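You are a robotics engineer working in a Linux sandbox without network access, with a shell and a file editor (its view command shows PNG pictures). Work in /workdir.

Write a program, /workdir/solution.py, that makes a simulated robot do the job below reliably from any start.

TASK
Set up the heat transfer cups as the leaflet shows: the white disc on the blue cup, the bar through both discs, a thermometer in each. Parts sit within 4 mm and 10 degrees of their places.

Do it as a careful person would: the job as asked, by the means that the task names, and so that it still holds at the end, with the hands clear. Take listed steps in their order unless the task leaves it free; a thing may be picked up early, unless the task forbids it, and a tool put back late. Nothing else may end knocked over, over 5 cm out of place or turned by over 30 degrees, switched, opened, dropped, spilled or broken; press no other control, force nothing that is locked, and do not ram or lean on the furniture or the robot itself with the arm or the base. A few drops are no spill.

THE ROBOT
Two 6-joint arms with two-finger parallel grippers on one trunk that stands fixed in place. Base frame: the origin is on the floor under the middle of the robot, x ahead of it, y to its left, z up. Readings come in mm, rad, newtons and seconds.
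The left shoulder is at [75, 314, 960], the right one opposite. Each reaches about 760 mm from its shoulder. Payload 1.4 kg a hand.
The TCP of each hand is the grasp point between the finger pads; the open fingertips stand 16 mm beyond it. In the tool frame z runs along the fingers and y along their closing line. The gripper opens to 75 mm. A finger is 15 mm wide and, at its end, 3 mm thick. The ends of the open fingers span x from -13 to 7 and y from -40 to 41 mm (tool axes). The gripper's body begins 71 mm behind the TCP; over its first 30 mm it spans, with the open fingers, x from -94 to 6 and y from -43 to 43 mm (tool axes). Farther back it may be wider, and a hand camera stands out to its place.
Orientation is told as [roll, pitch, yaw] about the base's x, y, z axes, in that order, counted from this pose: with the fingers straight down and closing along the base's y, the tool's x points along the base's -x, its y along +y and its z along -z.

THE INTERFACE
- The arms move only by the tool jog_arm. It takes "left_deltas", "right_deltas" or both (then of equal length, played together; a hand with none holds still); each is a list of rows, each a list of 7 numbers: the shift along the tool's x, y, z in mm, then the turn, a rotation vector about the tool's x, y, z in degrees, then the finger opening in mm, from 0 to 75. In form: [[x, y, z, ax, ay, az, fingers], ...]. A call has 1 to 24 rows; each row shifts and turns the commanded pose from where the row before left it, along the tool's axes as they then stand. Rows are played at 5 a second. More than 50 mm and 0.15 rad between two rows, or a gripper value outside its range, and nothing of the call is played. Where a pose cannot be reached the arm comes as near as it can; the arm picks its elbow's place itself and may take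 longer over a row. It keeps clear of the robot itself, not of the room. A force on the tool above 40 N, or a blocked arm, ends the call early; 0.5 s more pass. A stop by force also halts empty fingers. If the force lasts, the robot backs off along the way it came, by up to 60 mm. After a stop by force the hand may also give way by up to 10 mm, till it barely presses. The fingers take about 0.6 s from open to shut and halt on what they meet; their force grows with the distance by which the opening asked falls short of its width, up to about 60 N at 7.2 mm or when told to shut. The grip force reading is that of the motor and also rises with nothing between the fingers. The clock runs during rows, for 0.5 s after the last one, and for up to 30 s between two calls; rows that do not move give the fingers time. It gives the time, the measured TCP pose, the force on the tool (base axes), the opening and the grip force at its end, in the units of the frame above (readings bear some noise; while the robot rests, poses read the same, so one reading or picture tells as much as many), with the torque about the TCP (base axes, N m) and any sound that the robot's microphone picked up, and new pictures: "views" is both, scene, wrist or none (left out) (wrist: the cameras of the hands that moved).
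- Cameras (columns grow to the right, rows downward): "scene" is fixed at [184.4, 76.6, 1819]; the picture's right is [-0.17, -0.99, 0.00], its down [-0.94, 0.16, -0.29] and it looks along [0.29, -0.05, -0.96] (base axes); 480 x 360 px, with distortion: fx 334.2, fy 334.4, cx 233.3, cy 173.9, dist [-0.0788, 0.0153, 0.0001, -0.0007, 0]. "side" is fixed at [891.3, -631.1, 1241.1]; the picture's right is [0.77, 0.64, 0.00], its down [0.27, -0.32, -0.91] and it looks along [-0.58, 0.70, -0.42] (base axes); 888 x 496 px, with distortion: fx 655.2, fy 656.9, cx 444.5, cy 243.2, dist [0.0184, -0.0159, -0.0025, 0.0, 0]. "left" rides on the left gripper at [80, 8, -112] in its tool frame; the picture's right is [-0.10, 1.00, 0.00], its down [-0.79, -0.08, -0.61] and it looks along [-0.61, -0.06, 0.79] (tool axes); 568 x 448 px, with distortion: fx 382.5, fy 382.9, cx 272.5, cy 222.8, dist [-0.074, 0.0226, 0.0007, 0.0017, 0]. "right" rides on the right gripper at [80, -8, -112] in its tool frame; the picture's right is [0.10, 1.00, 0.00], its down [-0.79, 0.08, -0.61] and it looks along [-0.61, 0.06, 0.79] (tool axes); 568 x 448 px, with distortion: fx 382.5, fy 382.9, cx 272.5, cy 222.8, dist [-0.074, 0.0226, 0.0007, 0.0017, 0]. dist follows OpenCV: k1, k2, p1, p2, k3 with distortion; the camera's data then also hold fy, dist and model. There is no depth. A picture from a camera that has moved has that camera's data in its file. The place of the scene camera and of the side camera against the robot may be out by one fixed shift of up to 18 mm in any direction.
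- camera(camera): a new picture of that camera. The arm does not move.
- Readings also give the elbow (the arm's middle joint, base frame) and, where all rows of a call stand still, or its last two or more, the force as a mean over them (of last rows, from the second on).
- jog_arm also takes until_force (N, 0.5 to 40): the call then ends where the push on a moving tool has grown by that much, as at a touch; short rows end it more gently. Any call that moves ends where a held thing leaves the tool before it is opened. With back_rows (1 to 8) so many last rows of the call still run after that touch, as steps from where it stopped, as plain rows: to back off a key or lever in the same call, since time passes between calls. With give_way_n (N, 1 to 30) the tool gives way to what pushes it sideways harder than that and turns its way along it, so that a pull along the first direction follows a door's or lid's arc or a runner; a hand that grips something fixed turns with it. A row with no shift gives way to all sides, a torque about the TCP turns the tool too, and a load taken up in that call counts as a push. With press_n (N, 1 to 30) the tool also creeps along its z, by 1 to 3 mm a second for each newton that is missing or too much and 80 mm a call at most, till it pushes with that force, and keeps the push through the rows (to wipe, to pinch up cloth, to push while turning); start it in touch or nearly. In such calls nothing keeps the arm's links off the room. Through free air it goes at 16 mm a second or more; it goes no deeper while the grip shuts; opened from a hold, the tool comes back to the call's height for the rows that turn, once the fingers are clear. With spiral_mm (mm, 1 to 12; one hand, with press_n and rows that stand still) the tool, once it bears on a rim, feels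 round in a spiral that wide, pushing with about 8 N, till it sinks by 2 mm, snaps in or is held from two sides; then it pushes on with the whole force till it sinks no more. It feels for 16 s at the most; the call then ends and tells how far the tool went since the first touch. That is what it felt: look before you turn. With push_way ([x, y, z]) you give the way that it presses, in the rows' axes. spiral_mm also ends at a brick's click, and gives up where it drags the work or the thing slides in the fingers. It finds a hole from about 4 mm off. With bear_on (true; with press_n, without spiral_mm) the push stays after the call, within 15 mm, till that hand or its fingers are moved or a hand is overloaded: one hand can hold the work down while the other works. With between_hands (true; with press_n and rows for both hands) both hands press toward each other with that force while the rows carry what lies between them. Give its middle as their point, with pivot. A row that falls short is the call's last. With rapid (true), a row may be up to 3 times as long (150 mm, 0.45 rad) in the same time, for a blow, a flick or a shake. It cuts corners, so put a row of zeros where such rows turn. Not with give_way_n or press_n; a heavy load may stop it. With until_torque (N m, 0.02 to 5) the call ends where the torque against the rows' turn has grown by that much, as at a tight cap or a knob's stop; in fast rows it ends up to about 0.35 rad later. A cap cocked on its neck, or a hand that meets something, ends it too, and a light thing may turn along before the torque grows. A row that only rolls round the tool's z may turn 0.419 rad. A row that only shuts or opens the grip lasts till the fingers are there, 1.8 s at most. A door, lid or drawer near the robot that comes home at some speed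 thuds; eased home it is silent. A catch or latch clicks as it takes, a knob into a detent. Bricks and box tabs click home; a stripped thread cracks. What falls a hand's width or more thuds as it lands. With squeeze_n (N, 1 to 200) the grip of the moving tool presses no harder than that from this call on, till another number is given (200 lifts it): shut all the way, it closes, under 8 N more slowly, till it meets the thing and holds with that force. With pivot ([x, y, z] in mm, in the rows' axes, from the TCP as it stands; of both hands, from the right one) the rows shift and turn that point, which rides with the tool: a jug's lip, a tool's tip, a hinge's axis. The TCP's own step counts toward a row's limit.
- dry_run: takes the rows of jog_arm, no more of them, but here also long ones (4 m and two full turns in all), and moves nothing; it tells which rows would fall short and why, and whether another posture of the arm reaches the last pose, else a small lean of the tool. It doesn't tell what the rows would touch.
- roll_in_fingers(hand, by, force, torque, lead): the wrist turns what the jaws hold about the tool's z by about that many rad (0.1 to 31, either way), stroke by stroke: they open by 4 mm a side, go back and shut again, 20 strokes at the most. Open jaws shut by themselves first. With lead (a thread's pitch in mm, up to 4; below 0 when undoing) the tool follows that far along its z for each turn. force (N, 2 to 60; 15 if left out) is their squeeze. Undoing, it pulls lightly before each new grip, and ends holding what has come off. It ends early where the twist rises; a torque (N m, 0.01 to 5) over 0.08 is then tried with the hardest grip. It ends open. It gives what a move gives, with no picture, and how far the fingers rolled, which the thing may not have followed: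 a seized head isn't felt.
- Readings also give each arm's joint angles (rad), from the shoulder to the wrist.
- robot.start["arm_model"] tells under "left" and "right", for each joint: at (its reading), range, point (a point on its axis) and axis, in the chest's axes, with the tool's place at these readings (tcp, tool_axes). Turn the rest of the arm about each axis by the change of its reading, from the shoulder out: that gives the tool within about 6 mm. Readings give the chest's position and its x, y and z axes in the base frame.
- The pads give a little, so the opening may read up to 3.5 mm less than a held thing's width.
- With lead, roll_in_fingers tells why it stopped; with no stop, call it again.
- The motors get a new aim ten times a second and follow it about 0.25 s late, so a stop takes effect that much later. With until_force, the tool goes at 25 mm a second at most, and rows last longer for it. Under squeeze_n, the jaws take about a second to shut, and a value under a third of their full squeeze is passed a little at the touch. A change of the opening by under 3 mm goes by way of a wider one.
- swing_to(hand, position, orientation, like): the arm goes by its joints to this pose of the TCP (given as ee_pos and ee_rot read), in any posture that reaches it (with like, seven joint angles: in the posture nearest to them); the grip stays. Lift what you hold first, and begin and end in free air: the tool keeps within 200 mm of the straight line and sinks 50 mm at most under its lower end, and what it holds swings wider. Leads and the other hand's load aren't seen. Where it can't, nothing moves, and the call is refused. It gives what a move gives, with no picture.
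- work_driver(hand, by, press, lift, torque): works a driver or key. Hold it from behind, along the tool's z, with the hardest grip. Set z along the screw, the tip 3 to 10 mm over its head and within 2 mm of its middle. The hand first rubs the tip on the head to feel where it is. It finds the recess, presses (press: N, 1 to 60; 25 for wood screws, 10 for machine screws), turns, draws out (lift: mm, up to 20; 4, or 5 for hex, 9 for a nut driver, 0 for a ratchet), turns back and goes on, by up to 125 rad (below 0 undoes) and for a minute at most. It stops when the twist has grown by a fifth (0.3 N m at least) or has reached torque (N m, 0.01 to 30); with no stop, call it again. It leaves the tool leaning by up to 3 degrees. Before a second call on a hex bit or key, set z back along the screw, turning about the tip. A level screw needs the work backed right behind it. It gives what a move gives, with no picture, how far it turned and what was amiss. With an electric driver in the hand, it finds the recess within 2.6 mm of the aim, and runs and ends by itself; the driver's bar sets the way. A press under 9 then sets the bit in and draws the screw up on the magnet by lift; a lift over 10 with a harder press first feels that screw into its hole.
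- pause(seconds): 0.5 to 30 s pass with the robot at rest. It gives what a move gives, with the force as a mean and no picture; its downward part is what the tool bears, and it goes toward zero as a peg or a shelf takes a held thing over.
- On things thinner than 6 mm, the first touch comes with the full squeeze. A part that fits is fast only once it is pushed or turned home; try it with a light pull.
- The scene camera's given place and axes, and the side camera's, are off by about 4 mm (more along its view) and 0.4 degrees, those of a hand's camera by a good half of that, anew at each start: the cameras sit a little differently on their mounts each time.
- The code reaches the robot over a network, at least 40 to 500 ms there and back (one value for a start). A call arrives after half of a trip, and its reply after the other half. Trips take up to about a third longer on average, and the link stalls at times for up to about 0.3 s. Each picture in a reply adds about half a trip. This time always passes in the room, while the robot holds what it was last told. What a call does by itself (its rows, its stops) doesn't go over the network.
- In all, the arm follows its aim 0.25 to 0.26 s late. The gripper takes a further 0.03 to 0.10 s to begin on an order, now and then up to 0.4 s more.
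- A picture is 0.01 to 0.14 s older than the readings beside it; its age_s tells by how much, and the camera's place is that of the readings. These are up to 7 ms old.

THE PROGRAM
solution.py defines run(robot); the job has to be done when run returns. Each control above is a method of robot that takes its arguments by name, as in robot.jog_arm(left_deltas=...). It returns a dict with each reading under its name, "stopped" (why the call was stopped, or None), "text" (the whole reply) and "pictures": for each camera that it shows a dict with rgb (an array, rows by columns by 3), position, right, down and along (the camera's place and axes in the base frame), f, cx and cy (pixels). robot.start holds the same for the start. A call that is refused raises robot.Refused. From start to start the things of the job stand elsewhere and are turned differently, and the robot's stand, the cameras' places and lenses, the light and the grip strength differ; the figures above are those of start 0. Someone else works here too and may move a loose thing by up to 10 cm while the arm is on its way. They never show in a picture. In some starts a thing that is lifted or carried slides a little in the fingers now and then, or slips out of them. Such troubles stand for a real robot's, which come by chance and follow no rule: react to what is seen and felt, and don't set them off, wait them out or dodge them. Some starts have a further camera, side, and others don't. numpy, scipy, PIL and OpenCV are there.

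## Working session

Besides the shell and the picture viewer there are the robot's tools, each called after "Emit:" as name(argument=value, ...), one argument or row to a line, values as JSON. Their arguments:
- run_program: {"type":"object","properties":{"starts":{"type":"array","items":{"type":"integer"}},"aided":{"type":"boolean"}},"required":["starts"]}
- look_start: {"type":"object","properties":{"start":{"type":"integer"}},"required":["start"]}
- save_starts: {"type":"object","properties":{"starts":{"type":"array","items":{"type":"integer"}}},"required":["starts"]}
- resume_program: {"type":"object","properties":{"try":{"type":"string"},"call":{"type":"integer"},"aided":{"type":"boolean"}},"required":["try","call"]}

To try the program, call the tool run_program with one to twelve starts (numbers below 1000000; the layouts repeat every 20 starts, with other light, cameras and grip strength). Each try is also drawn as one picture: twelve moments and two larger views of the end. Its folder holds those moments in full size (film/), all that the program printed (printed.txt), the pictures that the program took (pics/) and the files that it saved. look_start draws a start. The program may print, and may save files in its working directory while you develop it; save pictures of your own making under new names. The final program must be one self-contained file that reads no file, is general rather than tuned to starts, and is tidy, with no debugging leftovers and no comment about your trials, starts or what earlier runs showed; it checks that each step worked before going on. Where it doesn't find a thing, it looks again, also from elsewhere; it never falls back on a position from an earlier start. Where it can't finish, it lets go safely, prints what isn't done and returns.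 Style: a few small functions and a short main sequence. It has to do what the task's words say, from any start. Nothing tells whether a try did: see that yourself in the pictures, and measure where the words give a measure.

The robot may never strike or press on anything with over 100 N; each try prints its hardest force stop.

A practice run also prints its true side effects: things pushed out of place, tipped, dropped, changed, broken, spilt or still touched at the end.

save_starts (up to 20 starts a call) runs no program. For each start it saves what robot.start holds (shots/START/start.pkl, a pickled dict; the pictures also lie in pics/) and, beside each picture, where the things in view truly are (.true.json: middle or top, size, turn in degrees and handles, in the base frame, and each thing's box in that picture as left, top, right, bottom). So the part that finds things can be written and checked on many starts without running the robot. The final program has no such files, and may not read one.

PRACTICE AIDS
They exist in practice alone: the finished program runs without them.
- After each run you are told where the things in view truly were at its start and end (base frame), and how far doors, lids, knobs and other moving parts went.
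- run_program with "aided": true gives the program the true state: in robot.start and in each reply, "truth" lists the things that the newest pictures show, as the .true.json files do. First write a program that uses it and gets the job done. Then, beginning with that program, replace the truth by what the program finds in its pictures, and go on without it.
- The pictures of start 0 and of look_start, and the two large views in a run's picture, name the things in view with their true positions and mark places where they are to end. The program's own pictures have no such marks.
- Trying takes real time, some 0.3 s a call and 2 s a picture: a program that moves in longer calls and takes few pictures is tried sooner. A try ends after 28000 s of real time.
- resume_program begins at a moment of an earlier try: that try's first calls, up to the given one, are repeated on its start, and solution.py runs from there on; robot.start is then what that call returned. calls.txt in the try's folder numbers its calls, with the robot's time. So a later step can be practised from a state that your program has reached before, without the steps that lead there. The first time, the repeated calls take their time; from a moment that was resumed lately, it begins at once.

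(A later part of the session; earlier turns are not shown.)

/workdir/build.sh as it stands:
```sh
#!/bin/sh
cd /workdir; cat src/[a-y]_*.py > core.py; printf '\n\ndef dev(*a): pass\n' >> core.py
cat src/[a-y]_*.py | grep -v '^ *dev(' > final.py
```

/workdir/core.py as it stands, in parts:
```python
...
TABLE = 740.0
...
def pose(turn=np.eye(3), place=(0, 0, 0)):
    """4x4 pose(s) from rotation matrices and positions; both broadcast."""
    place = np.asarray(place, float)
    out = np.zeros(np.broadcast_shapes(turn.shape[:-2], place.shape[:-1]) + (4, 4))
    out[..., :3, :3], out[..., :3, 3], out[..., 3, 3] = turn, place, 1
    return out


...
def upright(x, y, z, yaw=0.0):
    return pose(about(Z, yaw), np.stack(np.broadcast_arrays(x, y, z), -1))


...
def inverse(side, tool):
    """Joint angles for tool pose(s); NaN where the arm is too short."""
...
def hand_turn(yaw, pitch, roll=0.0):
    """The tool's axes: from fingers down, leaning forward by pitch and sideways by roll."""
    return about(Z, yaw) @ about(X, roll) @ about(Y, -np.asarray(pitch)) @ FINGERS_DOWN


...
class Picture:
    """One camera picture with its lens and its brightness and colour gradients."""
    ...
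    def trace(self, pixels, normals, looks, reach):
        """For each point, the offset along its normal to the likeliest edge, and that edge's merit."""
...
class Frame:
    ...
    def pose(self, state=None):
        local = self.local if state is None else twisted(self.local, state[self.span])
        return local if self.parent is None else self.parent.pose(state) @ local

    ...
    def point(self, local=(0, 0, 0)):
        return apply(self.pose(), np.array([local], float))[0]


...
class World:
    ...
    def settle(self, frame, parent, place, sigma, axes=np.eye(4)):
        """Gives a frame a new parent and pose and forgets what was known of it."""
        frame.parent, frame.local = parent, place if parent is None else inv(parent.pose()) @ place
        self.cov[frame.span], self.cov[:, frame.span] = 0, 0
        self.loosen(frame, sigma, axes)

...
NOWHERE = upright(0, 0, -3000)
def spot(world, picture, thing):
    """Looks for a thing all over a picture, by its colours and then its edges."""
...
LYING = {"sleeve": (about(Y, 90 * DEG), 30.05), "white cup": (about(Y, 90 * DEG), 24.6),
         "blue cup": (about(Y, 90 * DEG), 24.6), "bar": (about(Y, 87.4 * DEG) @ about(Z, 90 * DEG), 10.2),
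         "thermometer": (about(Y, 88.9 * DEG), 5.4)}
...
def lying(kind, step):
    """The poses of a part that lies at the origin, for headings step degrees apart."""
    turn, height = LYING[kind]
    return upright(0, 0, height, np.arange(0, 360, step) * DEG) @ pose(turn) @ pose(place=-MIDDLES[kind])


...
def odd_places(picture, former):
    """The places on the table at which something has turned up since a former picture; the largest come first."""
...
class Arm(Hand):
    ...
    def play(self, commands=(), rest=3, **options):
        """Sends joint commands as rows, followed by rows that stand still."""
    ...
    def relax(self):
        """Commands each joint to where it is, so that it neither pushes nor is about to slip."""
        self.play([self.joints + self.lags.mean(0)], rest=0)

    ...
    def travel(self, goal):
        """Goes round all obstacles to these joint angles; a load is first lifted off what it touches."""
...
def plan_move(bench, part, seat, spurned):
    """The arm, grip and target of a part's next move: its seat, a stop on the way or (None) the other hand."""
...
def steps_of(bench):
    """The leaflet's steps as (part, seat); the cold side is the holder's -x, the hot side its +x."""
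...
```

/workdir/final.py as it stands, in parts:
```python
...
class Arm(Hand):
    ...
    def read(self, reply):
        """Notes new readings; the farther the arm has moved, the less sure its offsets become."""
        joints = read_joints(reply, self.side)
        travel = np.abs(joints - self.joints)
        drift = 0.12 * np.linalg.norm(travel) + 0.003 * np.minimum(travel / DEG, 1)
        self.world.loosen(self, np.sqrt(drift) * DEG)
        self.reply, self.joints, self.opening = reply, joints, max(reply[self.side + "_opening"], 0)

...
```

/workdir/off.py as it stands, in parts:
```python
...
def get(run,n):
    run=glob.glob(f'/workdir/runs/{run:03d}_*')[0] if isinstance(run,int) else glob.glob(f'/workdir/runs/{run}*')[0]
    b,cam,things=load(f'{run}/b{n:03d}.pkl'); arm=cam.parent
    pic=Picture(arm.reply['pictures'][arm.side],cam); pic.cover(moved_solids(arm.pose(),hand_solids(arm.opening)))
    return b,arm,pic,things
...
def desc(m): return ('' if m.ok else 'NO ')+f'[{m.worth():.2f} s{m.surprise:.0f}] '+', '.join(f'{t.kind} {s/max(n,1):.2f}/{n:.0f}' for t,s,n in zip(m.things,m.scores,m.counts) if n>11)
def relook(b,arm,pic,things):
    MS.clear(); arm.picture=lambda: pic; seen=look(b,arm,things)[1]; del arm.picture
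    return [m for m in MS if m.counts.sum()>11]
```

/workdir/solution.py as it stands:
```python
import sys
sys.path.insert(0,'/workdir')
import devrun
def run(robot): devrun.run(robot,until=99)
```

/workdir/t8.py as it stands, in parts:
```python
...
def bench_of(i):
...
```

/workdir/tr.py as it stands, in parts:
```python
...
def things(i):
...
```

```bash
cd /workdir; export OMP_NUM_THREADS=1 OPENBLAS_NUM_THREADS=1; mkdir -p /tmp/old; cp /tmp/core_old.py /tmp/old/core.py; cat > t30.py <<'E'
import sys
if sys.argv[1]=='old': sys.path.insert(0,'/tmp/old')
import core
from off import *
from t8 import bench_of
print(core.__file__,file=sys.stderr)
np.set_printoptions(precision=3,suppress=True,linewidth=200)
def sig(b): return np.round(sum(np.abs(f.local).sum() for f in b.world.frames),3), np.round(np.trace(b.world.cov),3)
for n in (2,5,12,30,45,56,120,135,150,170):
    try: b,arm,pic,things=get('023_start175',n)
    except FileNotFoundError: continue
    ms=relook(b,arm,pic,things); print(n,[desc(m) for m in ms],sig(b))
for i in (0,8,15):
    b=bench_of(i); print(sig(b))
    pic=Picture(b.robot.start['pictures']['scene'],b.scene)
    for th in b.things[1:5]:
        th.local=NOWHERE; print(spot(b.world,pic,th),th.point(),end=' ')
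    print()
    for part,seat in steps_of(b):
        arm,g,tg=plan_move(b,part,seat,[]); print(part.kind,arm.side,np.round(g.sum(),4),tg is seat,tg is None, tg and tg.pose().sum().round(3))
        b.world.settle(part,seat.base,seat.pose(),np.zeros(6)); b.seats.pop(part,None); b.seats[part]=seat
b=bench_of(3)
for part,seat in steps_of(b)[::2]:
    if part.kind in LYING:
        b.world.settle(part,None,upright(330,-20,TABLE)@lying(part.kind,45)[3],np.zeros(6)); b.seats.pop(part,None)
        try: arm,g,tg=plan_move(b,part,seat,[]); print(part.kind,arm.side,np.round(g.sum(),4),tg is seat,tg is None, tg and tg.pose().sum().round(3))
        except Trouble as e: print(e)
    b.world.settle(part,seat.base,seat.pose(),np.zeros(6)); b.seats.pop(part,None); b.seats[part]=seat
class Rob:
    def jog_arm(s,**k):
        print(np.array(k['left_deltas']).shape,np.abs(k['left_deltas']).sum().round(4)); return dict(b.arms[0].reply,stopped=None,text='')
a=b.arms[0]; a.robot=Rob(); a.travel(inverse('left',pose(hand_turn(0,.3),(450,100,950)))); a.play(rest=1); a.relax()
pic=Picture(b.robot.start['pictures']['scene'],b.scene); print(odd_places(pic,np.roll(pic.rgb,30,1)))
E
python t30.py old > /tmp/o.txt; python t30.py new > /tmp/n.txt; diff /tmp/o.txt /tmp/n.txt && echo same; wc /tmp/n.txt; tail -12 /tmp/n.txt | cut -c1-200
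```

```text
same
  23  204 1736 /tmp/n.txt
True [481.655  97.658 739.975] True [659.997  -8.302 739.989] True [ 745.59  -121.408  739.995] True [ 608.985 -111.407  740.001] 
sleeve left 45.4708 True False 1331.054
sleeve left 42.8817 True False 1332.406
blue cup right 66.4039 True False 1337.054
white cup left 81.9261 True False 1338.406
white disc right 14.2099 False False 1108.155
black disc left 14.5416 True False 1405.208
bar right 116.6203 True False 1340.932
thermometer right 89.0317 False True None
thermometer right 87.3413 False True None
(np.float64(17755.356), np.float64(504.435))
False [    0.     0. -3000.] True [467.71  -67.513 739.985] True [ 565.792 -276.751  739.99 ] True [ 559.273 -121.898  740.001] /tmp/old/core.py
Traceback (most recent call last):
  File "/workdir/t30.py", line 20, in <module>
    arm,g,tg=plan_move(b,part,seat,[]); print(part.kind,arm.side,np.round(g.sum(),4),tg is seat,tg is None, tg and tg.pose().sum().round(3))
             ~~~~~~~~~^^^^^^^^^^^^^^^^
  File "/tmp/old/core.py", line 1627, in plan_move
    raise Trouble("the %s is out of reach" % part.kind)
core.Trouble: the sleeve is out of reach
/workdir/core.py
Traceback (most recent call last):
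  File "/workdir/t30.py", line 20, in <module>
    arm,g,tg=plan_move(b,part,seat,[]); print(part.kind,arm.side,np.round(g.sum(),4),tg is seat,tg is None, tg and tg.pose().sum().round(3))
             ~~~~~~~~~^^^^^^^^^^^^^^^^
  File "/workdir/core.py", line 1709, in plan_move
    raise Trouble("the %s is out of reach" % part.kind)
core.Trouble: the sleeve is out of reach
```

```bash
cd /workdir; export OMP_NUM_THREADS=1 OPENBLAS_NUM_THREADS=1; sed -i 's/^    print()$/    print(); b=bench_of(i)/' t30.py; python t30.py old > /tmp/o.txt; python t30.py new > /tmp/n.txt; diff /tmp/o.txt /tmp/n.txt && echo same; wc /tmp/n.txt; head -10 /tmp/n.txt | cut -c1-200; tail -12 /tmp/n.txt | cut -c1-200
```

```text
same
  53  393 3019 /tmp/n.txt
2 ['[0.92 s1] holder 0.95/436'] (np.float64(18506.241), np.float64(1175.27))
5 ['[0.74 s4] sleeve 0.81/207'] (np.float64(18562.201), np.float64(538.774))
12 ['[0.68 s2] sleeve 0.73/209'] (np.float64(17174.8), np.float64(402.273))
30 ['[0.44 s0] sleeve 0.69/27', '[0.68 s0] blue cup 0.76/131'] (np.float64(14662.001), np.float64(242.199))
45 ['[0.88 s1] white disc 0.96/181', '[0.88 s0] white disc 0.96/181'] (np.float64(12974.621), np.float64(177.691))
56 ['[0.75 s2] holder 0.90/62, blue cup 0.75/105, sleeve 0.71/57, sleeve 0.80/161, white cup 0.70/51', '[0.54 s1] white disc 0.58/190'] (np.float64(11694.804), np.float64(157.165))
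120 ['[0.83 s2] black disc 0.95/122', '[0.84 s0] black disc 0.95/122'] (np.float64(11728.276), np.float64(152.593))
135 ['[0.71 s6] stand 0.92/92, bar 0.68/170'] (np.float64(9983.451), np.float64(118.155))
150 ['[0.49 s0] thermometer 0.60/69'] (np.float64(10172.236), np.float64(174.525))
170 ['[0.66 s1] thermometer 0.76/102'] (np.float64(10350.007), np.float64(177.196))
thermometer right 85.8455 False True None
thermometer right 86.8977 False True None
sleeve left 52.0362 False False 1358.562
white cup left 69.6234 True False 1194.507
bar right 137.9713 False False 1063.584
thermometer right 176.4983 True False 983.924
(24, 7) 2850.0546
(24, 7) 2572.0233
(14, 7) 1234.5463
(1, 7) 75.0
(4, 7) 557.7203
[array([873.324,  74.54 ]), array([455.347, -95.035]), array([ 414.757, -362.728]), array([604.073, -15.97 ])]/tmp/old/core.py
/workdir/core.py
```

```bash
cd /workdir; ./build.sh; cp final.py solution.py; cp final.py bak/final_run024.py; cp -r src bak/src11; python -c "import ast;ast.parse(open('solution.py').read())"; grep -c 'dev(' solution.py; grep -n 'open(\|print(' solution.py
```

```text
0
2112:        print("Not finished: %s. Not in place: %s." % (trouble, ", ".join(left)))
```

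Emit:
run_program(
  starts=[229,230,231,232,233,234,235,237,238,239,240,268],
)

```text
start 229: the program ran to its end; ended at 1267 s after 487 calls; force stops 0; side effects: none; picture: runs/024_start229/film.png
truly, at the start (base frame, mm): weighted cup holder middle [463.0, 60.0, 752.0], turned 137.0 degrees; small sleeve middle [661.0, 233.0, 770.0], turned 178.0 degrees; small white cup middle [484.0, 367.0, 777.0], turned 111.0 degrees; small black disc middle [638.0, 340.0, 749.0], turned -127.0 degrees; small sleeve middle [502.0, 232.0, 770.0], turned -36.0 degrees; small blue cup middle [681.0, 82.0, 777.0], turned -1.0 degrees; small white disc middle [507.0, -111.0, 749.0], turned -117.0 degrees; small wrapped bar middle [640.0, -49.0, 812.0], turned -73.0 degrees; short thermometer middle [493.0, -300.0, 848.0], turned -68.0 degrees; short thermometer middle [552.0, -273.0, 848.0], turned -68.0 degrees; green and blue rung middle [395.0, -540.0, 753.0], turned -176.0 degrees; green and blue rung middle [395.0, -615.0, 753.0], turned -4.0 degrees; red and yellow rung middle [395.0, -690.0, 753.0], turned 6.0 degrees; thumb nut middle [535.0, -540.0, 749.0], turned -90.0 degrees; drilled block middle [521.0, -285.0, 762.0], turned -68.0 degrees; red and yellow rung middle [550.0, -615.0, 753.0], turned 3.0 degrees
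truly, at the end (base frame, mm): weighted cup holder middle [463.0, 60.0, 752.0], turned 137.0 degrees; small sleeve middle [503.0, 24.0, 780.0], turned 135.0 degrees; small white cup middle [504.0, 24.0, 793.0], turned 80.0 degrees; small black disc middle [503.0, 24.0, 833.0], turned 140.0 degrees; small sleeve middle [421.0, 97.0, 780.0], turned -65.0 degrees; small blue cup middle [422.0, 98.0, 793.0], turned -20.0 degrees; small white disc middle [422.0, 97.0, 833.0], turned -45.0 degrees; small wrapped bar middle [462.0, 61.0, 824.0], turned -42.0 degrees; short thermometer middle [510.0, 18.0, 860.0], turned -36.0 degrees; short thermometer middle [415.0, 103.0, 860.0], turned -22.0 degrees; green and blue rung middle [395.0, -615.0, 753.0], turned -4.0 degrees; green and blue rung middle [395.0, -540.0, 753.0], turned -176.0 degrees; red and yellow rung middle [395.0, -690.0, 753.0], turned 6.0 degrees; loupe middle [440.0, 720.0, 751.0], turned -70.0 degrees

start 230: the program ran to its end; ended at 1421 s after 529 calls; force stops 0; side effects: none; picture: runs/024_start230/film.png
truly, at the start (base frame, mm): weighted cup holder middle [484.0, 12.0, 752.0], turned -24.0 degrees; small sleeve middle [346.0, -143.0, 770.0], turned -14.0 degrees; small white cup middle [547.0, 183.0, 777.0], turned 7.0 degrees; small black disc middle [725.0, 191.0, 749.0], turned -113.0 degrees; small sleeve middle [418.0, 242.0, 770.0], turned 76.0 degrees; small blue cup middle [534.0, -554.0, 777.0], turned 7.0 degrees; small white disc middle [391.0, -306.0, 749.0], turned -1.0 degrees; small wrapped bar middle [535.0, -168.0, 812.0], turned -105.0 degrees; short thermometer middle [540.0, -399.0, 848.0], turned -100.0 degrees; short thermometer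 middle [603.0, -407.0, 848.0], turned -100.0 degrees; green and blue rung middle [295.0, -690.0, 753.0], turned -176.0 degrees; thumb nut middle [435.0, -690.0, 749.0], turned -90.0 degrees; green and blue rung middle [295.0, -765.0, 753.0], turned -4.0 degrees; drilled block middle [571.0, -401.0, 762.0], turned -100.0 degrees; red and yellow rung middle [450.0, -765.0, 753.0], turned 3.0 degrees; red and yellow rung middle [295.0, -840.0, 753.0], turned 6.0 degrees
truly, at the end (base frame, mm): weighted cup holder middle [484.0, 12.0, 752.0], turned -24.0 degrees; small sleeve middle [533.0, -10.0, 780.0], turned -49.0 degrees; small white cup middle [433.0, 36.0, 793.0], turned -23.0 degrees; small black disc middle [434.0, 36.0, 833.0], turned -25.0 degrees; small sleeve middle [433.0, 35.0, 780.0], turned 46.0 degrees; small blue cup middle [534.0, -10.0, 793.0], turned 39.0 degrees; small white disc middle [534.0, -9.0, 833.0], turned 156.0 degrees; small wrapped bar middle [484.0, 14.0, 824.0], turned 156.0 degrees; short thermometer middle [542.0, -13.0, 860.0], turned -72.0 degrees; short thermometer middle [424.0, 40.0, 860.0], turned -44.0 degrees; green and blue rung middle [295.0, -690.0, 753.0], turned -176.0 degrees; loupe middle [340.0, 570.0, 751.0], turned -70.0 degrees; green and blue rung middle [295.0, -765.0, 753.0], turned -4.0 degrees; red and yellow rung middle [295.0, -840.0, 753.0], turned 6.0 degrees; thumb nut middle [435.0, -690.0, 749.0], turned -90.0 degrees

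start 231: the program ran to its end; ended at 1116 s after 455 calls; force stops 0; side effects: none; picture: runs/024_start231/film.png
truly, at the start (base frame, mm): weighted cup holder middle [433.0, 61.0, 752.0], turned 90.0 degrees; small sleeve middle [442.0, 254.0, 770.0], turned 10.0 degrees; small white cup middle [575.0, 217.0, 777.0], turned -174.0 degrees; small black disc middle [575.0, 329.0, 749.0], turned 74.0 degrees; small sleeve middle [361.0, 483.0, 770.0], turned 32.0 degrees; small blue cup middle [351.0, -121.0, 777.0], turned 3.0 degrees; small white disc middle [381.0, -229.0, 749.0], turned -86.0 degrees; small wrapped bar middle [564.0, -112.0, 812.0], turned -79.0 degrees; short thermometer middle [498.0, -276.0, 848.0], turned -111.0 degrees; short thermometer middle [559.0, -297.0, 848.0], turned -111.0 degrees; green and blue rung middle [295.0, -540.0, 753.0], turned -176.0 degrees; green and blue rung middle [295.0, -615.0, 753.0], turned -4.0 degrees; thumb nut middle [435.0, -540.0, 749.0], turned -90.0 degrees; red and yellow rung middle [450.0, -615.0, 753.0], turned 3.0 degrees; loupe middle [340.0, 720.0, 751.0], turned -70.0 degrees; red and yellow rung middle [295.0, -690.0, 753.0], turned 6.0 degrees
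truly, at the end (base frame, mm): weighted cup holder middle [433.0, 61.0, 752.0], turned 90.0 degrees; small sleeve middle [433.0, 5.0, 780.0], turned -33.0 degrees; small white cup middle [434.0, 6.0, 793.0], turned 145.0 degrees; small black disc middle [433.0, 6.0, 833.0], turned 90.0 degrees; small sleeve middle [433.0, 117.0, 780.0], turned 2.0 degrees; small blue cup middle [433.0, 116.0, 793.0], turned 45.0 degrees; small white disc middle [433.0, 115.0, 833.0], turned -91.0 degrees; small wrapped bar middle [433.0, 60.0, 824.0], turned -90.0 degrees; short thermometer middle [433.0, 124.0, 860.0], turned -60.0 degrees; short thermometer middle [432.0, -4.0, 860.0], turned -69.0 degrees; green and blue rung middle [295.0, -615.0, 753.0], turned -4.0 degrees; green and blue rung middle [295.0, -540.0, 753.0], turned -176.0 degrees; red and yellow rung middle [295.0, -690.0, 753.0], turned 6.0 degrees; loupe middle [340.0, 720.0, 751.0], turned -70.0 degrees; thumb nut middle [435.0, -540.0, 749.0], turned -90.0 degrees; red and yellow rung middle [450.0, -615.0, 753.0], turned 3.0 degrees

start 232: the program ran to its end; ended at 1117 s after 450 calls; force stops 0; side effects: none; picture: runs/024_start232/film.png
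truly, at the start (base frame, mm): weighted cup holder middle [387.0, 42.0, 752.0], turned 85.0 degrees; small sleeve middle [328.0, 318.0, 770.0], turned 38.0 degrees; small white cup middle [507.0, 111.0, 777.0], turned 47.0 degrees; small black disc middle [478.0, 297.0, 749.0], turned -65.0 degrees; small sleeve middle [597.0, 399.0, 770.0], turned 61.0 degrees; small blue cup middle [604.0, -119.0, 777.0], turned -176.0 degrees; small white disc middle [295.0, -182.0, 749.0], turned 174.0 degrees; small wrapped bar middle [505.0, -121.0, 812.0], turned -91.0 degrees; short thermometer middle [481.0, -272.0, 848.0], turned -81.0 degrees; short thermometer middle [544.0, -260.0, 848.0], turned -81.0 degrees; green and blue rung middle [245.0, -540.0, 753.0], turned -176.0 degrees; thumb nut middle [385.0, -540.0, 749.0], turned -90.0 degrees; green and blue rung middle [245.0, -615.0, 753.0], turned -4.0 degrees; red and yellow rung middle [400.0, -615.0, 753.0], turned 3.0 degrees; loupe middle [290.0, 720.0, 751.0], turned -70.0 degrees; red and yellow rung middle [245.0, -690.0, 753.0], turned 6.0 degrees
truly, at the end (base frame, mm): weighted cup holder middle [387.0, 42.0, 752.0], turned 85.0 degrees; small sleeve middle [382.0, -13.0, 780.0], turned 79.0 degrees; small white cup middle [382.0, -14.0, 793.0], turned 3.0 degrees; small black disc middle [382.0, -14.0, 833.0], turned 86.0 degrees; small sleeve middle [391.0, 96.0, 780.0], turned 29.0 degrees; small blue cup middle [391.0, 96.0, 793.0], turned -163.0 degrees; small white disc middle [391.0, 95.0, 833.0], turned -96.0 degrees; small wrapped bar middle [386.0, 40.0, 824.0], turned -94.0 degrees; short thermometer middle [392.0, 104.0, 860.0], turned -30.0 degrees; short thermometer middle [380.0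, -24.0, 860.0], turned -40.0 degrees; green and blue rung middle [245.0, -615.0, 753.0], turned -4.0 degrees; green and blue rung middle [245.0, -540.0, 753.0], turned -176.0 degrees; red and yellow rung middle [245.0, -690.0, 753.0], turned 6.0 degrees; loupe middle [290.0, 720.0, 751.0], turned -70.0 degrees; thumb nut middle [385.0, -540.0, 749.0], turned -90.0 degrees; red and yellow rung middle [400.0, -615.0, 753.0], turned 3.0 degrees

start 233: the program ran to its end; ended at 1191 s after 490 calls; force stops 0; side effects: none; picture: runs/024_start233/film.png
truly, at the start (base frame, mm): weighted cup holder middle [518.0, 82.0, 752.0], turned -95.0 degrees; small sleeve middle [496.0, 264.0, 770.0], turned 7.0 degrees; small white cup middle [626.0, 95.0, 777.0], turned 55.0 degrees; small black disc middle [571.0, 363.0, 749.0], turned 20.0 degrees; small sleeve middle [364.0, 314.0, 770.0], turned -179.0 degrees; small blue cup middle [390.0, -228.0, 777.0], turned 47.0 degrees; small white disc middle [365.0, 129.0, 749.0], turned 167.0 degrees; small wrapped bar middle [500.0, -126.0, 812.0], turned -99.0 degrees; short thermometer middle [503.0, -278.0, 848.0], turned -122.0 degrees; short thermometer middle [559.0, -309.0, 848.0], turned -122.0 degrees; green and blue rung middle [295.0, -540.0, 753.0], turned -176.0 degrees; green and blue rung middle [295.0, -615.0, 753.0], turned -4.0 degrees; thumb nut middle [435.0, -540.0, 749.0], turned -90.0 degrees; red and yellow rung middle [450.0, -615.0, 753.0], turned 3.0 degrees; red and yellow rung middle [295.0, -690.0, 753.0], turned 6.0 degrees; drilled block middle [531.0, -291.0, 762.0], turned -122.0 degrees
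truly, at the end (base frame, mm): weighted cup holder middle [518.0, 82.0, 752.0], turned -95.0 degrees; small sleeve middle [512.0, 28.0, 780.0], turned -41.0 degrees; small white cup middle [524.0, 136.0, 793.0], turned 50.0 degrees; small black disc middle [523.0, 136.0, 833.0], turned -96.0 degrees; small sleeve middle [523.0, 136.0, 780.0], turned 68.0 degrees; small blue cup middle [513.0, 28.0, 793.0], turned 26.0 degrees; small white disc middle [513.0, 28.0, 833.0], turned 86.0 degrees; small wrapped bar middle [518.0, 83.0, 824.0], turned -96.0 degrees; short thermometer middle [523.0, 146.0, 860.0], turned -21.0 degrees; short thermometer middle [511.0, 18.0, 860.0], turned -87.0 degrees; green and blue rung middle [295.0, -615.0, 753.0], turned -4.0 degrees; green and blue rung middle [295.0, -540.0, 753.0], turned -176.0 degrees; red and yellow rung middle [295.0, -690.0, 753.0], turned 6.0 degrees; loupe middle [340.0, 720.0, 751.0], turned -70.0 degrees; thumb nut middle [435.0, -540.0, 749.0], turned -90.0 degrees; red and yellow rung middle [450.0, -615.0, 753.0], turned 3.0 degrees

start 234: the program ran to its end; ended at 1132 s after 441 calls; force stops 0; side effects: none; picture: runs/024_start234/film.png
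truly, at the start (base frame, mm): weighted cup holder middle [392.0, 119.0, 752.0], turned 22.0 degrees; small sleeve middle [642.0, 372.0, 770.0], turned 149.0 degrees; small white cup middle [434.0, 367.0, 777.0], turned 166.0 degrees; small black disc middle [500.0, 491.0, 749.0], turned 176.0 degrees; small sleeve middle [302.0, 368.0, 770.0], turned 171.0 degrees; small blue cup middle [396.0, -202.0, 777.0], turned 102.0 degrees; small white disc middle [323.0, -56.0, 749.0], turned 29.0 degrees; small wrapped bar middle [518.0, -68.0, 812.0], turned -107.0 degrees; short thermometer middle [485.0, -236.0, 848.0], turned -120.0 degrees; short thermometer middle [542.0, -265.0, 848.0], turned -120.0 degrees; green and blue rung middle [245.0, -490.0, 753.0], turned -176.0 degrees; thumb nut middle [385.0, -490.0, 749.0], turned -90.0 degrees; green and blue rung middle [245.0, -565.0, 753.0], turned -4.0 degrees; red and yellow rung middle [400.0, -565.0, 753.0], turned 3.0 degrees; red and yellow rung middle [245.0, -640.0, 753.0], turned 6.0 degrees; drilled block middle [513.0, -248.0, 762.0], turned -120.0 degrees
truly, at the end (base frame, mm): weighted cup holder middle [392.0, 118.0, 752.0], turned 22.0 degrees; small sleeve middle [443.0, 138.0, 780.0], turned 115.0 degrees; small white cup middle [340.0, 98.0, 793.0], turned 132.0 degrees; small black disc middle [341.0, 98.0, 833.0], turned 20.0 degrees; small sleeve middle [340.0, 98.0, 780.0], turned 114.0 degrees; small blue cup middle [444.0, 138.0, 793.0], turned -152.0 degrees; small white disc middle [444.0, 138.0, 833.0], turned -158.0 degrees; small wrapped bar middle [393.0, 118.0, 824.0], turned -159.0 degrees; short thermometer middle [452.0, 141.0, 860.0], turned -70.0 degrees; short thermometer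 middle [331.0, 95.0, 860.0], turned -66.0 degrees; green and blue rung middle [245.0, -565.0, 753.0], turned -4.0 degrees; red and yellow rung middle [245.0, -640.0, 753.0], turned 6.0 degrees; green and blue rung middle [245.0, -490.0, 753.0], turned -176.0 degrees; loupe middle [290.0, 770.0, 751.0], turned -70.0 degrees; red and yellow rung middle [400.0, -565.0, 753.0], turned 3.0 degrees; thumb nut middle [385.0, -490.0, 749.0], turned -90.0 degrees

start 235: the program ran to its end; ended at 1472 s after 608 calls; force stops 0; side effects: none; picture: runs/024_start235/film.png
truly, at the start (base frame, mm): weighted cup holder middle [515.0, 154.0, 752.0], turned 124.0 degrees; small sleeve middle [271.0, 221.0, 770.0], turned 28.0 degrees; small white cup middle [465.0, 410.0, 777.0], turned -82.0 degrees; small black disc middle [608.0, 458.0, 749.0], turned -167.0 degrees; small sleeve middle [282.0, 440.0, 770.0], turned -129.0 degrees; small blue cup middle [356.0, -345.0, 777.0], turned -163.0 degrees; small white disc middle [326.0, -246.0, 749.0], turned 113.0 degrees; small wrapped bar middle [485.0, -108.0, 812.0], turned -95.0 degrees; short thermometer middle [546.0, -230.0, 848.0], turned -124.0 degrees; short thermometer middle [600.0, -264.0, 848.0], turned -124.0 degrees; green and blue rung middle [245.0, -490.0, 753.0], turned -176.0 degrees; thumb nut middle [385.0, -490.0, 749.0], turned -90.0 degrees; green and blue rung middle [245.0, -565.0, 753.0], turned -4.0 degrees; red and yellow rung middle [400.0, -565.0, 753.0], turned 3.0 degrees; red and yellow rung middle [245.0, -640.0, 753.0], turned 6.0 degrees; red and yellow rung middle [400.0, -640.0, 753.0], turned 174.0 degrees
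truly, at the end (base frame, mm): weighted cup holder middle [515.0, 154.0, 752.0], turned 124.0 degrees; small sleeve middle [545.0, 108.0, 780.0], turned -11.0 degrees; small white cup middle [545.0, 109.0, 793.0], turned -106.0 degrees; small black disc middle [545.0, 110.0, 833.0], turned 126.0 degrees; small sleeve middle [484.0, 200.0, 780.0], turned -78.0 degrees; small blue cup middle [484.0, 200.0, 793.0], turned -32.0 degrees; small white disc middle [484.0, 201.0, 833.0], turned -56.0 degrees; small wrapped bar middle [514.0, 155.0, 824.0], turned -56.0 degrees; short thermometer middle [478.0, 209.0, 860.0], turned -20.0 degrees; short thermometer middle [550.0, 102.0, 860.0], turned -4.0 degrees; green and blue rung middle [245.0, -565.0, 753.0], turned -4.0 degrees; red and yellow rung middle [245.0, -640.0, 753.0], turned 6.0 degrees; green and blue rung middle [245.0, -490.0, 753.0], turned -176.0 degrees; loupe middle [290.0, 770.0, 751.0], turned -70.0 degrees; thumb nut middle [385.0, -490.0, 749.0], turned -90.0 degrees; red and yellow rung middle [400.0, -565.0, 753.0], turned 3.0 degrees

start 237: the program ran to its end; ended at 1172 s after 442 calls; force stops 0; side effects: none; picture: runs/024_start237/film.png
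truly, at the start (base frame, mm): weighted cup holder middle [350.0, 44.0, 752.0], turned -15.0 degrees; small sleeve middle [407.0, 327.0, 770.0], turned 64.0 degrees; small white cup middle [514.0, 356.0, 777.0], turned 0.0 degrees; small black disc middle [486.0, 541.0, 749.0], turned 143.0 degrees; small sleeve middle [447.0, 440.0, 770.0], turned 11.0 degrees; small blue cup middle [557.0, 239.0, 777.0], turned -29.0 degrees; small white disc middle [623.0, -83.0, 749.0], turned -131.0 degrees; small wrapped bar middle [548.0, 57.0, 812.0], turned -78.0 degrees; short thermometer middle [592.0, -213.0, 848.0], turned -75.0 degrees; short thermometer middle [653.0, -195.0, 848.0], turned -75.0 degrees; bar stand middle [548.0, 57.0, 755.0], turned -78.0 degrees; drilled block middle [621.0, -203.0, 762.0], turned -75.0 degrees
truly, at the end (base frame, mm): weighted cup holder middle [350.0, 44.0, 752.0], turned -15.0 degrees; small sleeve middle [297.0, 58.0, 780.0], turned 101.0 degrees; small white cup middle [297.0, 58.0, 793.0], turned -45.0 degrees; small black disc middle [298.0, 58.0, 833.0], turned -14.0 degrees; small sleeve middle [402.0, 29.0, 780.0], turned -108.0 degrees; small blue cup middle [402.0, 29.0, 793.0], turned -70.0 degrees; small white disc middle [403.0, 29.0, 833.0], turned 164.0 degrees; small wrapped bar middle [350.0, 44.0, 824.0], turned -16.0 degrees; short thermometer middle [412.0, 25.0, 860.0], turned -37.0 degrees; short thermometer middle [287.0, 60.0, 860.0], turned -28.0 degrees; green and blue rung middle [245.0, -565.0, 753.0], turned -4.0 degrees; red and yellow rung middle [245.0, -640.0, 753.0], turned 6.0 degrees; green and blue rung middle [245.0, -490.0, 753.0], turned -176.0 degrees; loupe middle [290.0, 770.0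, 751.0], turned -70.0 degrees; red and yellow rung middle [400.0, -565.0, 753.0], turned 3.0 degrees; thumb nut middle [385.0, -490.0, 749.0], turned -90.0 degrees

start 238: the program ran to its end; ended at 1107 s after 457 calls; force stops 0; side effects: none; picture: runs/024_start238/film.png
truly, at the start (base frame, mm): weighted cup holder middle [372.0, 40.0, 752.0], turned -109.0 degrees; small sleeve middle [534.0, 194.0, 770.0], turned -177.0 degrees; small white cup middle [375.0, 219.0, 777.0], turned -141.0 degrees; small black disc middle [539.0, 445.0, 749.0], turned -106.0 degrees; small sleeve middle [244.0, 250.0, 770.0], turned 71.0 degrees; small blue cup middle [354.0, -152.0, 777.0], turned 95.0 degrees; small white disc middle [520.0, 33.0, 749.0], turned 178.0 degrees; small wrapped bar middle [548.0, -147.0, 812.0], turned -81.0 degrees; short thermometer middle [505.0, -302.0, 848.0], turned -113.0 degrees; short thermometer middle [565.0, -325.0, 848.0], turned -113.0 degrees; green and blue rung middle [245.0, -590.0, 753.0], turned -176.0 degrees; thumb nut middle [385.0, -590.0, 749.0], turned -90.0 degrees; green and blue rung middle [245.0, -665.0, 753.0], turned -4.0 degrees; red and yellow rung middle [400.0, -665.0, 753.0], turned 3.0 degrees; drilled block middle [535.0, -311.0, 762.0], turned -113.0 degrees; red and yellow rung middle [245.0, -740.0, 753.0], turned 6.0 degrees
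truly, at the end (base frame, mm): weighted cup holder middle [372.0, 40.0, 752.0], turned -109.0 degrees; small sleeve middle [390.0, 91.0, 780.0], turned 157.0 degrees; small white cup middle [389.0, 91.0, 793.0], turned -174.0 degrees; small black disc middle [389.0, 92.0, 833.0], turned -109.0 degrees; small sleeve middle [354.0, -13.0, 780.0], turned 3.0 degrees; small blue cup middle [355.0, -13.0, 793.0], turned 138.0 degrees; small white disc middle [354.0, -12.0, 833.0], turned 71.0 degrees; small wrapped bar middle [371.0, 40.0, 824.0], turned -108.0 degrees; short thermometer middle [391.0, 101.0, 860.0], turned -61.0 degrees; short thermometer middle [350.0, -23.0, 860.0], turned -67.0 degrees; green and blue rung middle [245.0, -590.0, 753.0], turned -176.0 degrees; green and blue rung middle [245.0, -665.0, 753.0], turned -4.0 degrees; loupe middle [290.0, 670.0, 751.0], turned -70.0 degrees; red and yellow rung middle [245.0, -740.0, 753.0], turned 6.0 degrees; thumb nut middle [385.0, -590.0, 749.0], turned -90.0 degrees; stopwatch middle [404.0, 674.0, 748.0], turned -105.0 degrees

start 239: the program ran to its end; ended at 1136 s after 438 calls; force stops 0; side effects: none; picture: runs/024_start239/film.png
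truly, at the start (base frame, mm): weighted cup holder middle [421.0, -4.0, 752.0], turned 20.0 degrees; small sleeve middle [443.0, 441.0, 770.0], turned 44.0 degrees; small white cup middle [635.0, 252.0, 777.0], turned 69.0 degrees; small black disc middle [545.0, 331.0, 749.0], turned 124.0 degrees; small sleeve middle [530.0, 180.0, 770.0], turned 47.0 degrees; small blue cup middle [603.0, -55.0, 777.0], turned 0.0 degrees; small white disc middle [318.0, -208.0, 749.0], turned 153.0 degrees; small wrapped bar middle [483.0, -183.0, 812.0], turned -55.0 degrees; short thermometer middle [549.0, -329.0, 848.0], turned -120.0 degrees; short thermometer middle [606.0, -358.0, 848.0], turned -120.0 degrees; green and blue rung middle [345.0, -590.0, 753.0], turned -176.0 degrees; green and blue rung middle [345.0, -665.0, 753.0], turned -4.0 degrees; loupe middle [390.0, 670.0, 751.0], turned -70.0 degrees; thumb nut middle [485.0, -590.0, 749.0], turned -90.0 degrees; red and yellow rung middle [345.0, -740.0, 753.0], turned 6.0 degrees; red and yellow rung middle [500.0, -665.0, 753.0], turned 3.0 degrees
truly, at the end (base frame, mm): weighted cup holder middle [421.0, -4.0, 752.0], turned 20.0 degrees; small sleeve middle [472.0, 15.0, 780.0], turned 7.0 degrees; small white cup middle [370.0, -24.0, 793.0], turned 25.0 degrees; small black disc middle [370.0, -23.0, 833.0], turned 19.0 degrees; small sleeve middle [369.0, -23.0, 780.0], turned 3.0 degrees; small blue cup middle [473.0, 14.0, 793.0], turned 29.0 degrees; small white disc middle [473.0, 14.0, 833.0], turned -163.0 degrees; small wrapped bar middle [421.0, -4.0, 824.0], turned 20.0 degrees; short thermometer middle [481.0, 17.0, 860.0], turned -79.0 degrees; short thermometer middle [359.0, -26.0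, 860.0], turned -68.0 degrees; green and blue rung middle [345.0, -590.0, 753.0], turned -176.0 degrees; loupe middle [390.0, 670.0, 751.0], turned -70.0 degrees; green and blue rung middle [345.0, -665.0, 753.0], turned -4.0 degrees; red and yellow rung middle [345.0, -740.0, 753.0], turned 6.0 degrees

start 240: the program ran to its end; ended at 1544 s after 528 calls; force stops 0; side effects: none; picture: runs/024_start240/film.png
truly, at the start (base frame, mm): weighted cup holder middle [501.0, 103.0, 752.0], turned -46.0 degrees; small sleeve middle [351.0, 14.0, 770.0], turned -15.0 degrees; small white cup middle [586.0, 284.0, 777.0], turned 159.0 degrees; small black disc middle [508.0, 376.0, 749.0], turned -45.0 degrees; small sleeve middle [418.0, 307.0, 770.0], turned -140.0 degrees; small blue cup middle [625.0, -106.0, 777.0], turned -58.0 degrees; small white disc middle [462.0, -34.0, 749.0], turned -31.0 degrees; small wrapped bar middle [680.0, -5.0, 812.0], turned -37.0 degrees; short thermometer middle [739.0, -136.0, 848.0], turned -61.0 degrees; short thermometer middle [794.0, -103.0, 848.0], turned -61.0 degrees; heat transfer leaflet middle [708.0, 392.0, 873.0], turned -43.0 degrees
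truly, at the end (base frame, mm): weighted cup holder middle [501.0, 103.0, 752.0], turned -46.0 degrees; small sleeve middle [539.0, 64.0, 780.0], turned -40.0 degrees; small white cup middle [464.0, 141.0, 793.0], turned 136.0 degrees; small black disc middle [465.0, 141.0, 833.0], turned -47.0 degrees; small sleeve middle [464.0, 141.0, 780.0], turned -160.0 degrees; small blue cup middle [539.0, 63.0, 793.0], turned -23.0 degrees; small white disc middle [540.0, 62.0, 833.0], turned 134.0 degrees; small wrapped bar middle [502.0, 101.0, 824.0], turned -47.0 degrees; short thermometer middle [547.0, 55.0, 860.0], turned 104.0 degrees; short thermometer middle [457.0, 147.0, 860.0], turned -31.0 degrees; stopwatch middle [22.0, 550.0, 748.0], turned -60.0 degrees

start 268: the program ran to its end; ended at 1389 s after 568 calls; force stops 0; side effects: none; picture: runs/024_start268/film.png
truly, at the start (base frame, mm): weighted cup holder middle [485.0, 343.0, 752.0], turned -90.0 degrees; small sleeve middle [231.0, 246.0, 770.0], turned 114.0 degrees; small white cup middle [498.0, 77.0, 777.0], turned -46.0 degrees; small black disc middle [308.0, 123.0, 749.0], turned 178.0 degrees; small sleeve middle [369.0, 309.0, 770.0], turned -18.0 degrees; small blue cup middle [574.0, -129.0, 777.0], turned -88.0 degrees; small white disc middle [590.0, -395.0, 749.0], turned -130.0 degrees; small wrapped bar middle [483.0, -76.0, 812.0], turned -75.0 degrees; short thermometer middle [554.0, -297.0, 848.0], turned -74.0 degrees; short thermometer middle [615.0, -276.0, 848.0], turned -74.0 degrees; green and blue rung middle [245.0, -590.0, 753.0], turned -176.0 degrees; thumb nut middle [385.0, -590.0, 749.0], turned -90.0 degrees; green and blue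 rung middle [245.0, -665.0, 753.0], turned -4.0 degrees; red and yellow rung middle [400.0, -665.0, 753.0], turned 3.0 degrees; bar stand middle [483.0, -76.0, 755.0], turned -75.0 degrees; red and yellow rung middle [245.0, -740.0, 753.0], turned 6.0 degrees
truly, at the end (base frame, mm): weighted cup holder middle [485.0, 343.0, 752.0], turned -90.0 degrees; small sleeve middle [484.0, 288.0, 780.0], turned 85.0 degrees; small white cup middle [485.0, 398.0, 793.0], turned -33.0 degrees; small black disc middle [485.0, 398.0, 833.0], turned -89.0 degrees; small sleeve middle [485.0, 398.0, 780.0], turned -55.0 degrees; small blue cup middle [484.0, 288.0, 793.0], turned 114.0 degrees; small white disc middle [484.0, 289.0, 833.0], turned 91.0 degrees; small wrapped bar middle [484.0, 343.0, 824.0], turned -90.0 degrees; short thermometer middle [483.0, 408.0, 860.0], turned 69.0 degrees; short thermometer middle [484.0, 280.0, 860.0], turned 79.0 degrees; green and blue rung middle [245.0, -590.0, 753.0], turned -176.0 degrees; green and blue rung middle [245.0, -665.0, 753.0], turned -4.0 degrees; loupe middle [290.0, 670.0, 751.0], turned -70.0 degrees; red and yellow rung middle [245.0, -740.0, 753.0], turned 6.0 degrees; thumb nut middle [385.0, -590.0, 749.0], turned -90.0 degrees; stopwatch middle [404.0, 674.0, 748.0], turned -105.0 degrees
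```

```bash
cd /workdir; export OMP_NUM_THREADS=1 OPENBLAS_NUM_THREADS=1; cmp solution.py final.py && cmp solution.py bak/final_run024.py && echo same; cat chk.py; python chk.py <<'EOF'
229 463 60 137 503 24 504 24 503 24 140 421 97 422 98 422 97 -45 462 61 -42 510 18 415 103
230 484 12 -24 533 -10 433 36 434 36 -25 433 35 534 -10 534 -9 156 484 14 156 542 -13 424 40
231 433 61 90 433 5 434 6 433 6 90 433 117 433 116 433 115 -91 433 60 -90 433 124 432 -4
232 387 42 85 382 -13 382 -14 382 -14 86 391 96 391 96 391 95 -96 386 40 -94 392 104 380 -24
233 518 82 -95 512 28 524 136 523 136 -96 523 136 513 28 513 28 86 518 83 -96 523 146 511 18
234 392 118 22 443 138 340 98 341 98 20 340 98 444 138 444 138 -158 393 118 -159 452 141 331 95
235 515 154 124 545 108 545 109 545 110 126 484 200 484 200 484 201 -56 514 155 -56 478 209 550 102
237 350 44 -15 297 58 297 58 298 58 -14 402 29 402 29 403 29 164 350 44 -16 412 25 287 60
238 372 40 -109 390 91 389 91 389 92 -109 354 -13 355 -13 354 -12 71 371 40 -108 391 101 350 -23
239 421 -4 20 472 15 370 -24 370 -23 19 369 -23 473 14 473 14 -163 421 -4 20 481 17 359 -26
240 501 103 -46 539 64 464 141 465 141 -47 464 141 539 63 540 62 134 502 101 -47 547 55 457 147
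268 485 343 -90 484 288 485 398 485 398 -89 485 398 484 288 484 289 91 484 343 -90 483 408 484 280
EOF
ls; ls -d */ | head -50
```

```text
same
"""stdin lines: name hx hy yaw | sle sle | whc | bli(x y yaw) | blc | whi(x y yaw) | bar(x y yaw) | the the"""
import sys,numpy as np
def check(l):
    n,*v=l.split(); v=list(map(float,v)); h=np.array(v[:2]); yaw=v[2]; a=np.radians(yaw); u=np.array([np.cos(a),np.sin(a)])
    e=lambda i,d: np.linalg.norm(np.array(v[i:i+2])-h-d*u); b=lambda i,d: min(e(i,d),e(i,-d)); w=lambda x,p: (x+p/2)%p-p/2
    r=dict(s1=b(3,55),wc=e(5,-55),bd=e(7,-55),s2=b(10,55),bc=e(12,55),wd=e(14,55),bar=e(17,0),t1=b(20,65),t2=b(22,65))
    print(n,' '.join(f'{k} {x:.1f}' for k,x in r.items()),'| turn',w(v[9]-yaw,360),w(v[16]-yaw-180,360),w(v[19]-yaw,180),'| MAX %.1f'%max(r.values()))
for l in sys.stdin:
    if l.strip(): check(l)
229 s1 1.5 wc 1.7 bd 1.5 s2 1.8 bc 0.9 wd 0.9 bar 1.4 t1 2.4 t2 1.4 | turn 3.0 -2.0 1.0 | MAX 2.4
230 s1 1.3 wc 1.8 bd 1.6 s2 1.0 bc 0.4 wd 1.4 bar 2.0 t1 2.0 t2 1.7 | turn -1.0 0.0 0.0 | MAX 2.0
231 s1 1.0 wc 1.0 bd 0.0 s2 1.0 bc 0.0 wd 1.0 bar 1.0 t1 2.0 t2 1.0 | turn 0.0 -1.0 0.0 | MAX 2.0
232 s1 0.3 wc 1.2 bd 1.2 s2 1.1 bc 1.1 wd 2.0 bar 2.2 t1 2.8 t2 1.8 | turn 1.0 -1.0 1.0 | MAX 2.8
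233 s1 1.4 wc 1.4 bd 0.8 s2 0.8 bc 0.8 wd 0.8 bar 1.0 t1 1.0 t2 1.5 | turn -1.0 1.0 -1.0 | MAX 1.5
234 s1 0.6 wc 1.2 bd 0.6 s2 1.2 bc 1.2 wd 1.2 bar 1.0 t1 1.4 t2 1.5 | turn -2.0 0.0 -1.0 | MAX 1.5
235 s1 0.9 wc 1.0 bd 1.8 s2 0.5 bc 0.5 wd 1.4 bar 1.4 t1 1.3 t2 2.3 | turn 2.0 0.0 0.0 | MAX 2.3
237 s1 0.3 wc 0.3 bd 1.2 s2 1.4 bc 1.4 wd 0.8 bar 0.0 t1 2.3 t2 0.9 | turn 1.0 -1.0 -1.0 | MAX 2.3
238 s1 1.0 wc 1.4 bd 0.9 s2 1.0 bc 1.3 wd 0.1 bar 1.0 t1 2.2 t2 1.8 | turn 0.0 0.0 1.0 | MAX 2.2
239 s1 0.7 wc 1.4 bd 0.7 s2 0.4 bc 0.9 wd 0.9 bar 0.0 t1 1.6 t2 0.9 | turn -1.0 -3.0 0.0 | MAX 1.6
240 s1 0.6 wc 2.0 bd 2.7 s2 2.0 bc 0.5 wd 1.6 bar 2.2 t1 1.5 t2 3.0 | turn -1.0 0.0 -1.0 | MAX 3.0
268 s1 1.0 wc 0.0 bd 0.0 s2 0.0 bc 1.0 wd 1.4 bar 1.0 t1 2.0 t2 2.2 | turn 1.0 1.0 0.0 | MAX 2.2
__pycache__
armv.py
bak
build.sh
calib.py
chk.py
core.py
dat.py
dbg.py
devrun.py
ed.py
ex.py
final.py
kin.py
lint.py
model.py
mont.py
off.py
pics
plan1.py
plan2.py
plan3.py
res.sh
rl.py
runs
shots
sm.sh
solution.py
src
st1.py
st2.py
start0
t1.py
t10.py
t11.py
t12.py
t13.py
t14.py
t15.py
t16.py
t17.py
t18.py
t19.py
t2.py
t20.py
t21.py
t22.py
t23.py
t24.py
t25.py
t26.py
t27.py
t28.py
t3.out
t3.py
t30.py
t4.py
t5.py
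t6.py
t7.py
t8.py
t9.py
tr.py
v
__pycache__/
bak/
pics/
runs/
shots/
src/
start0/
v/
```

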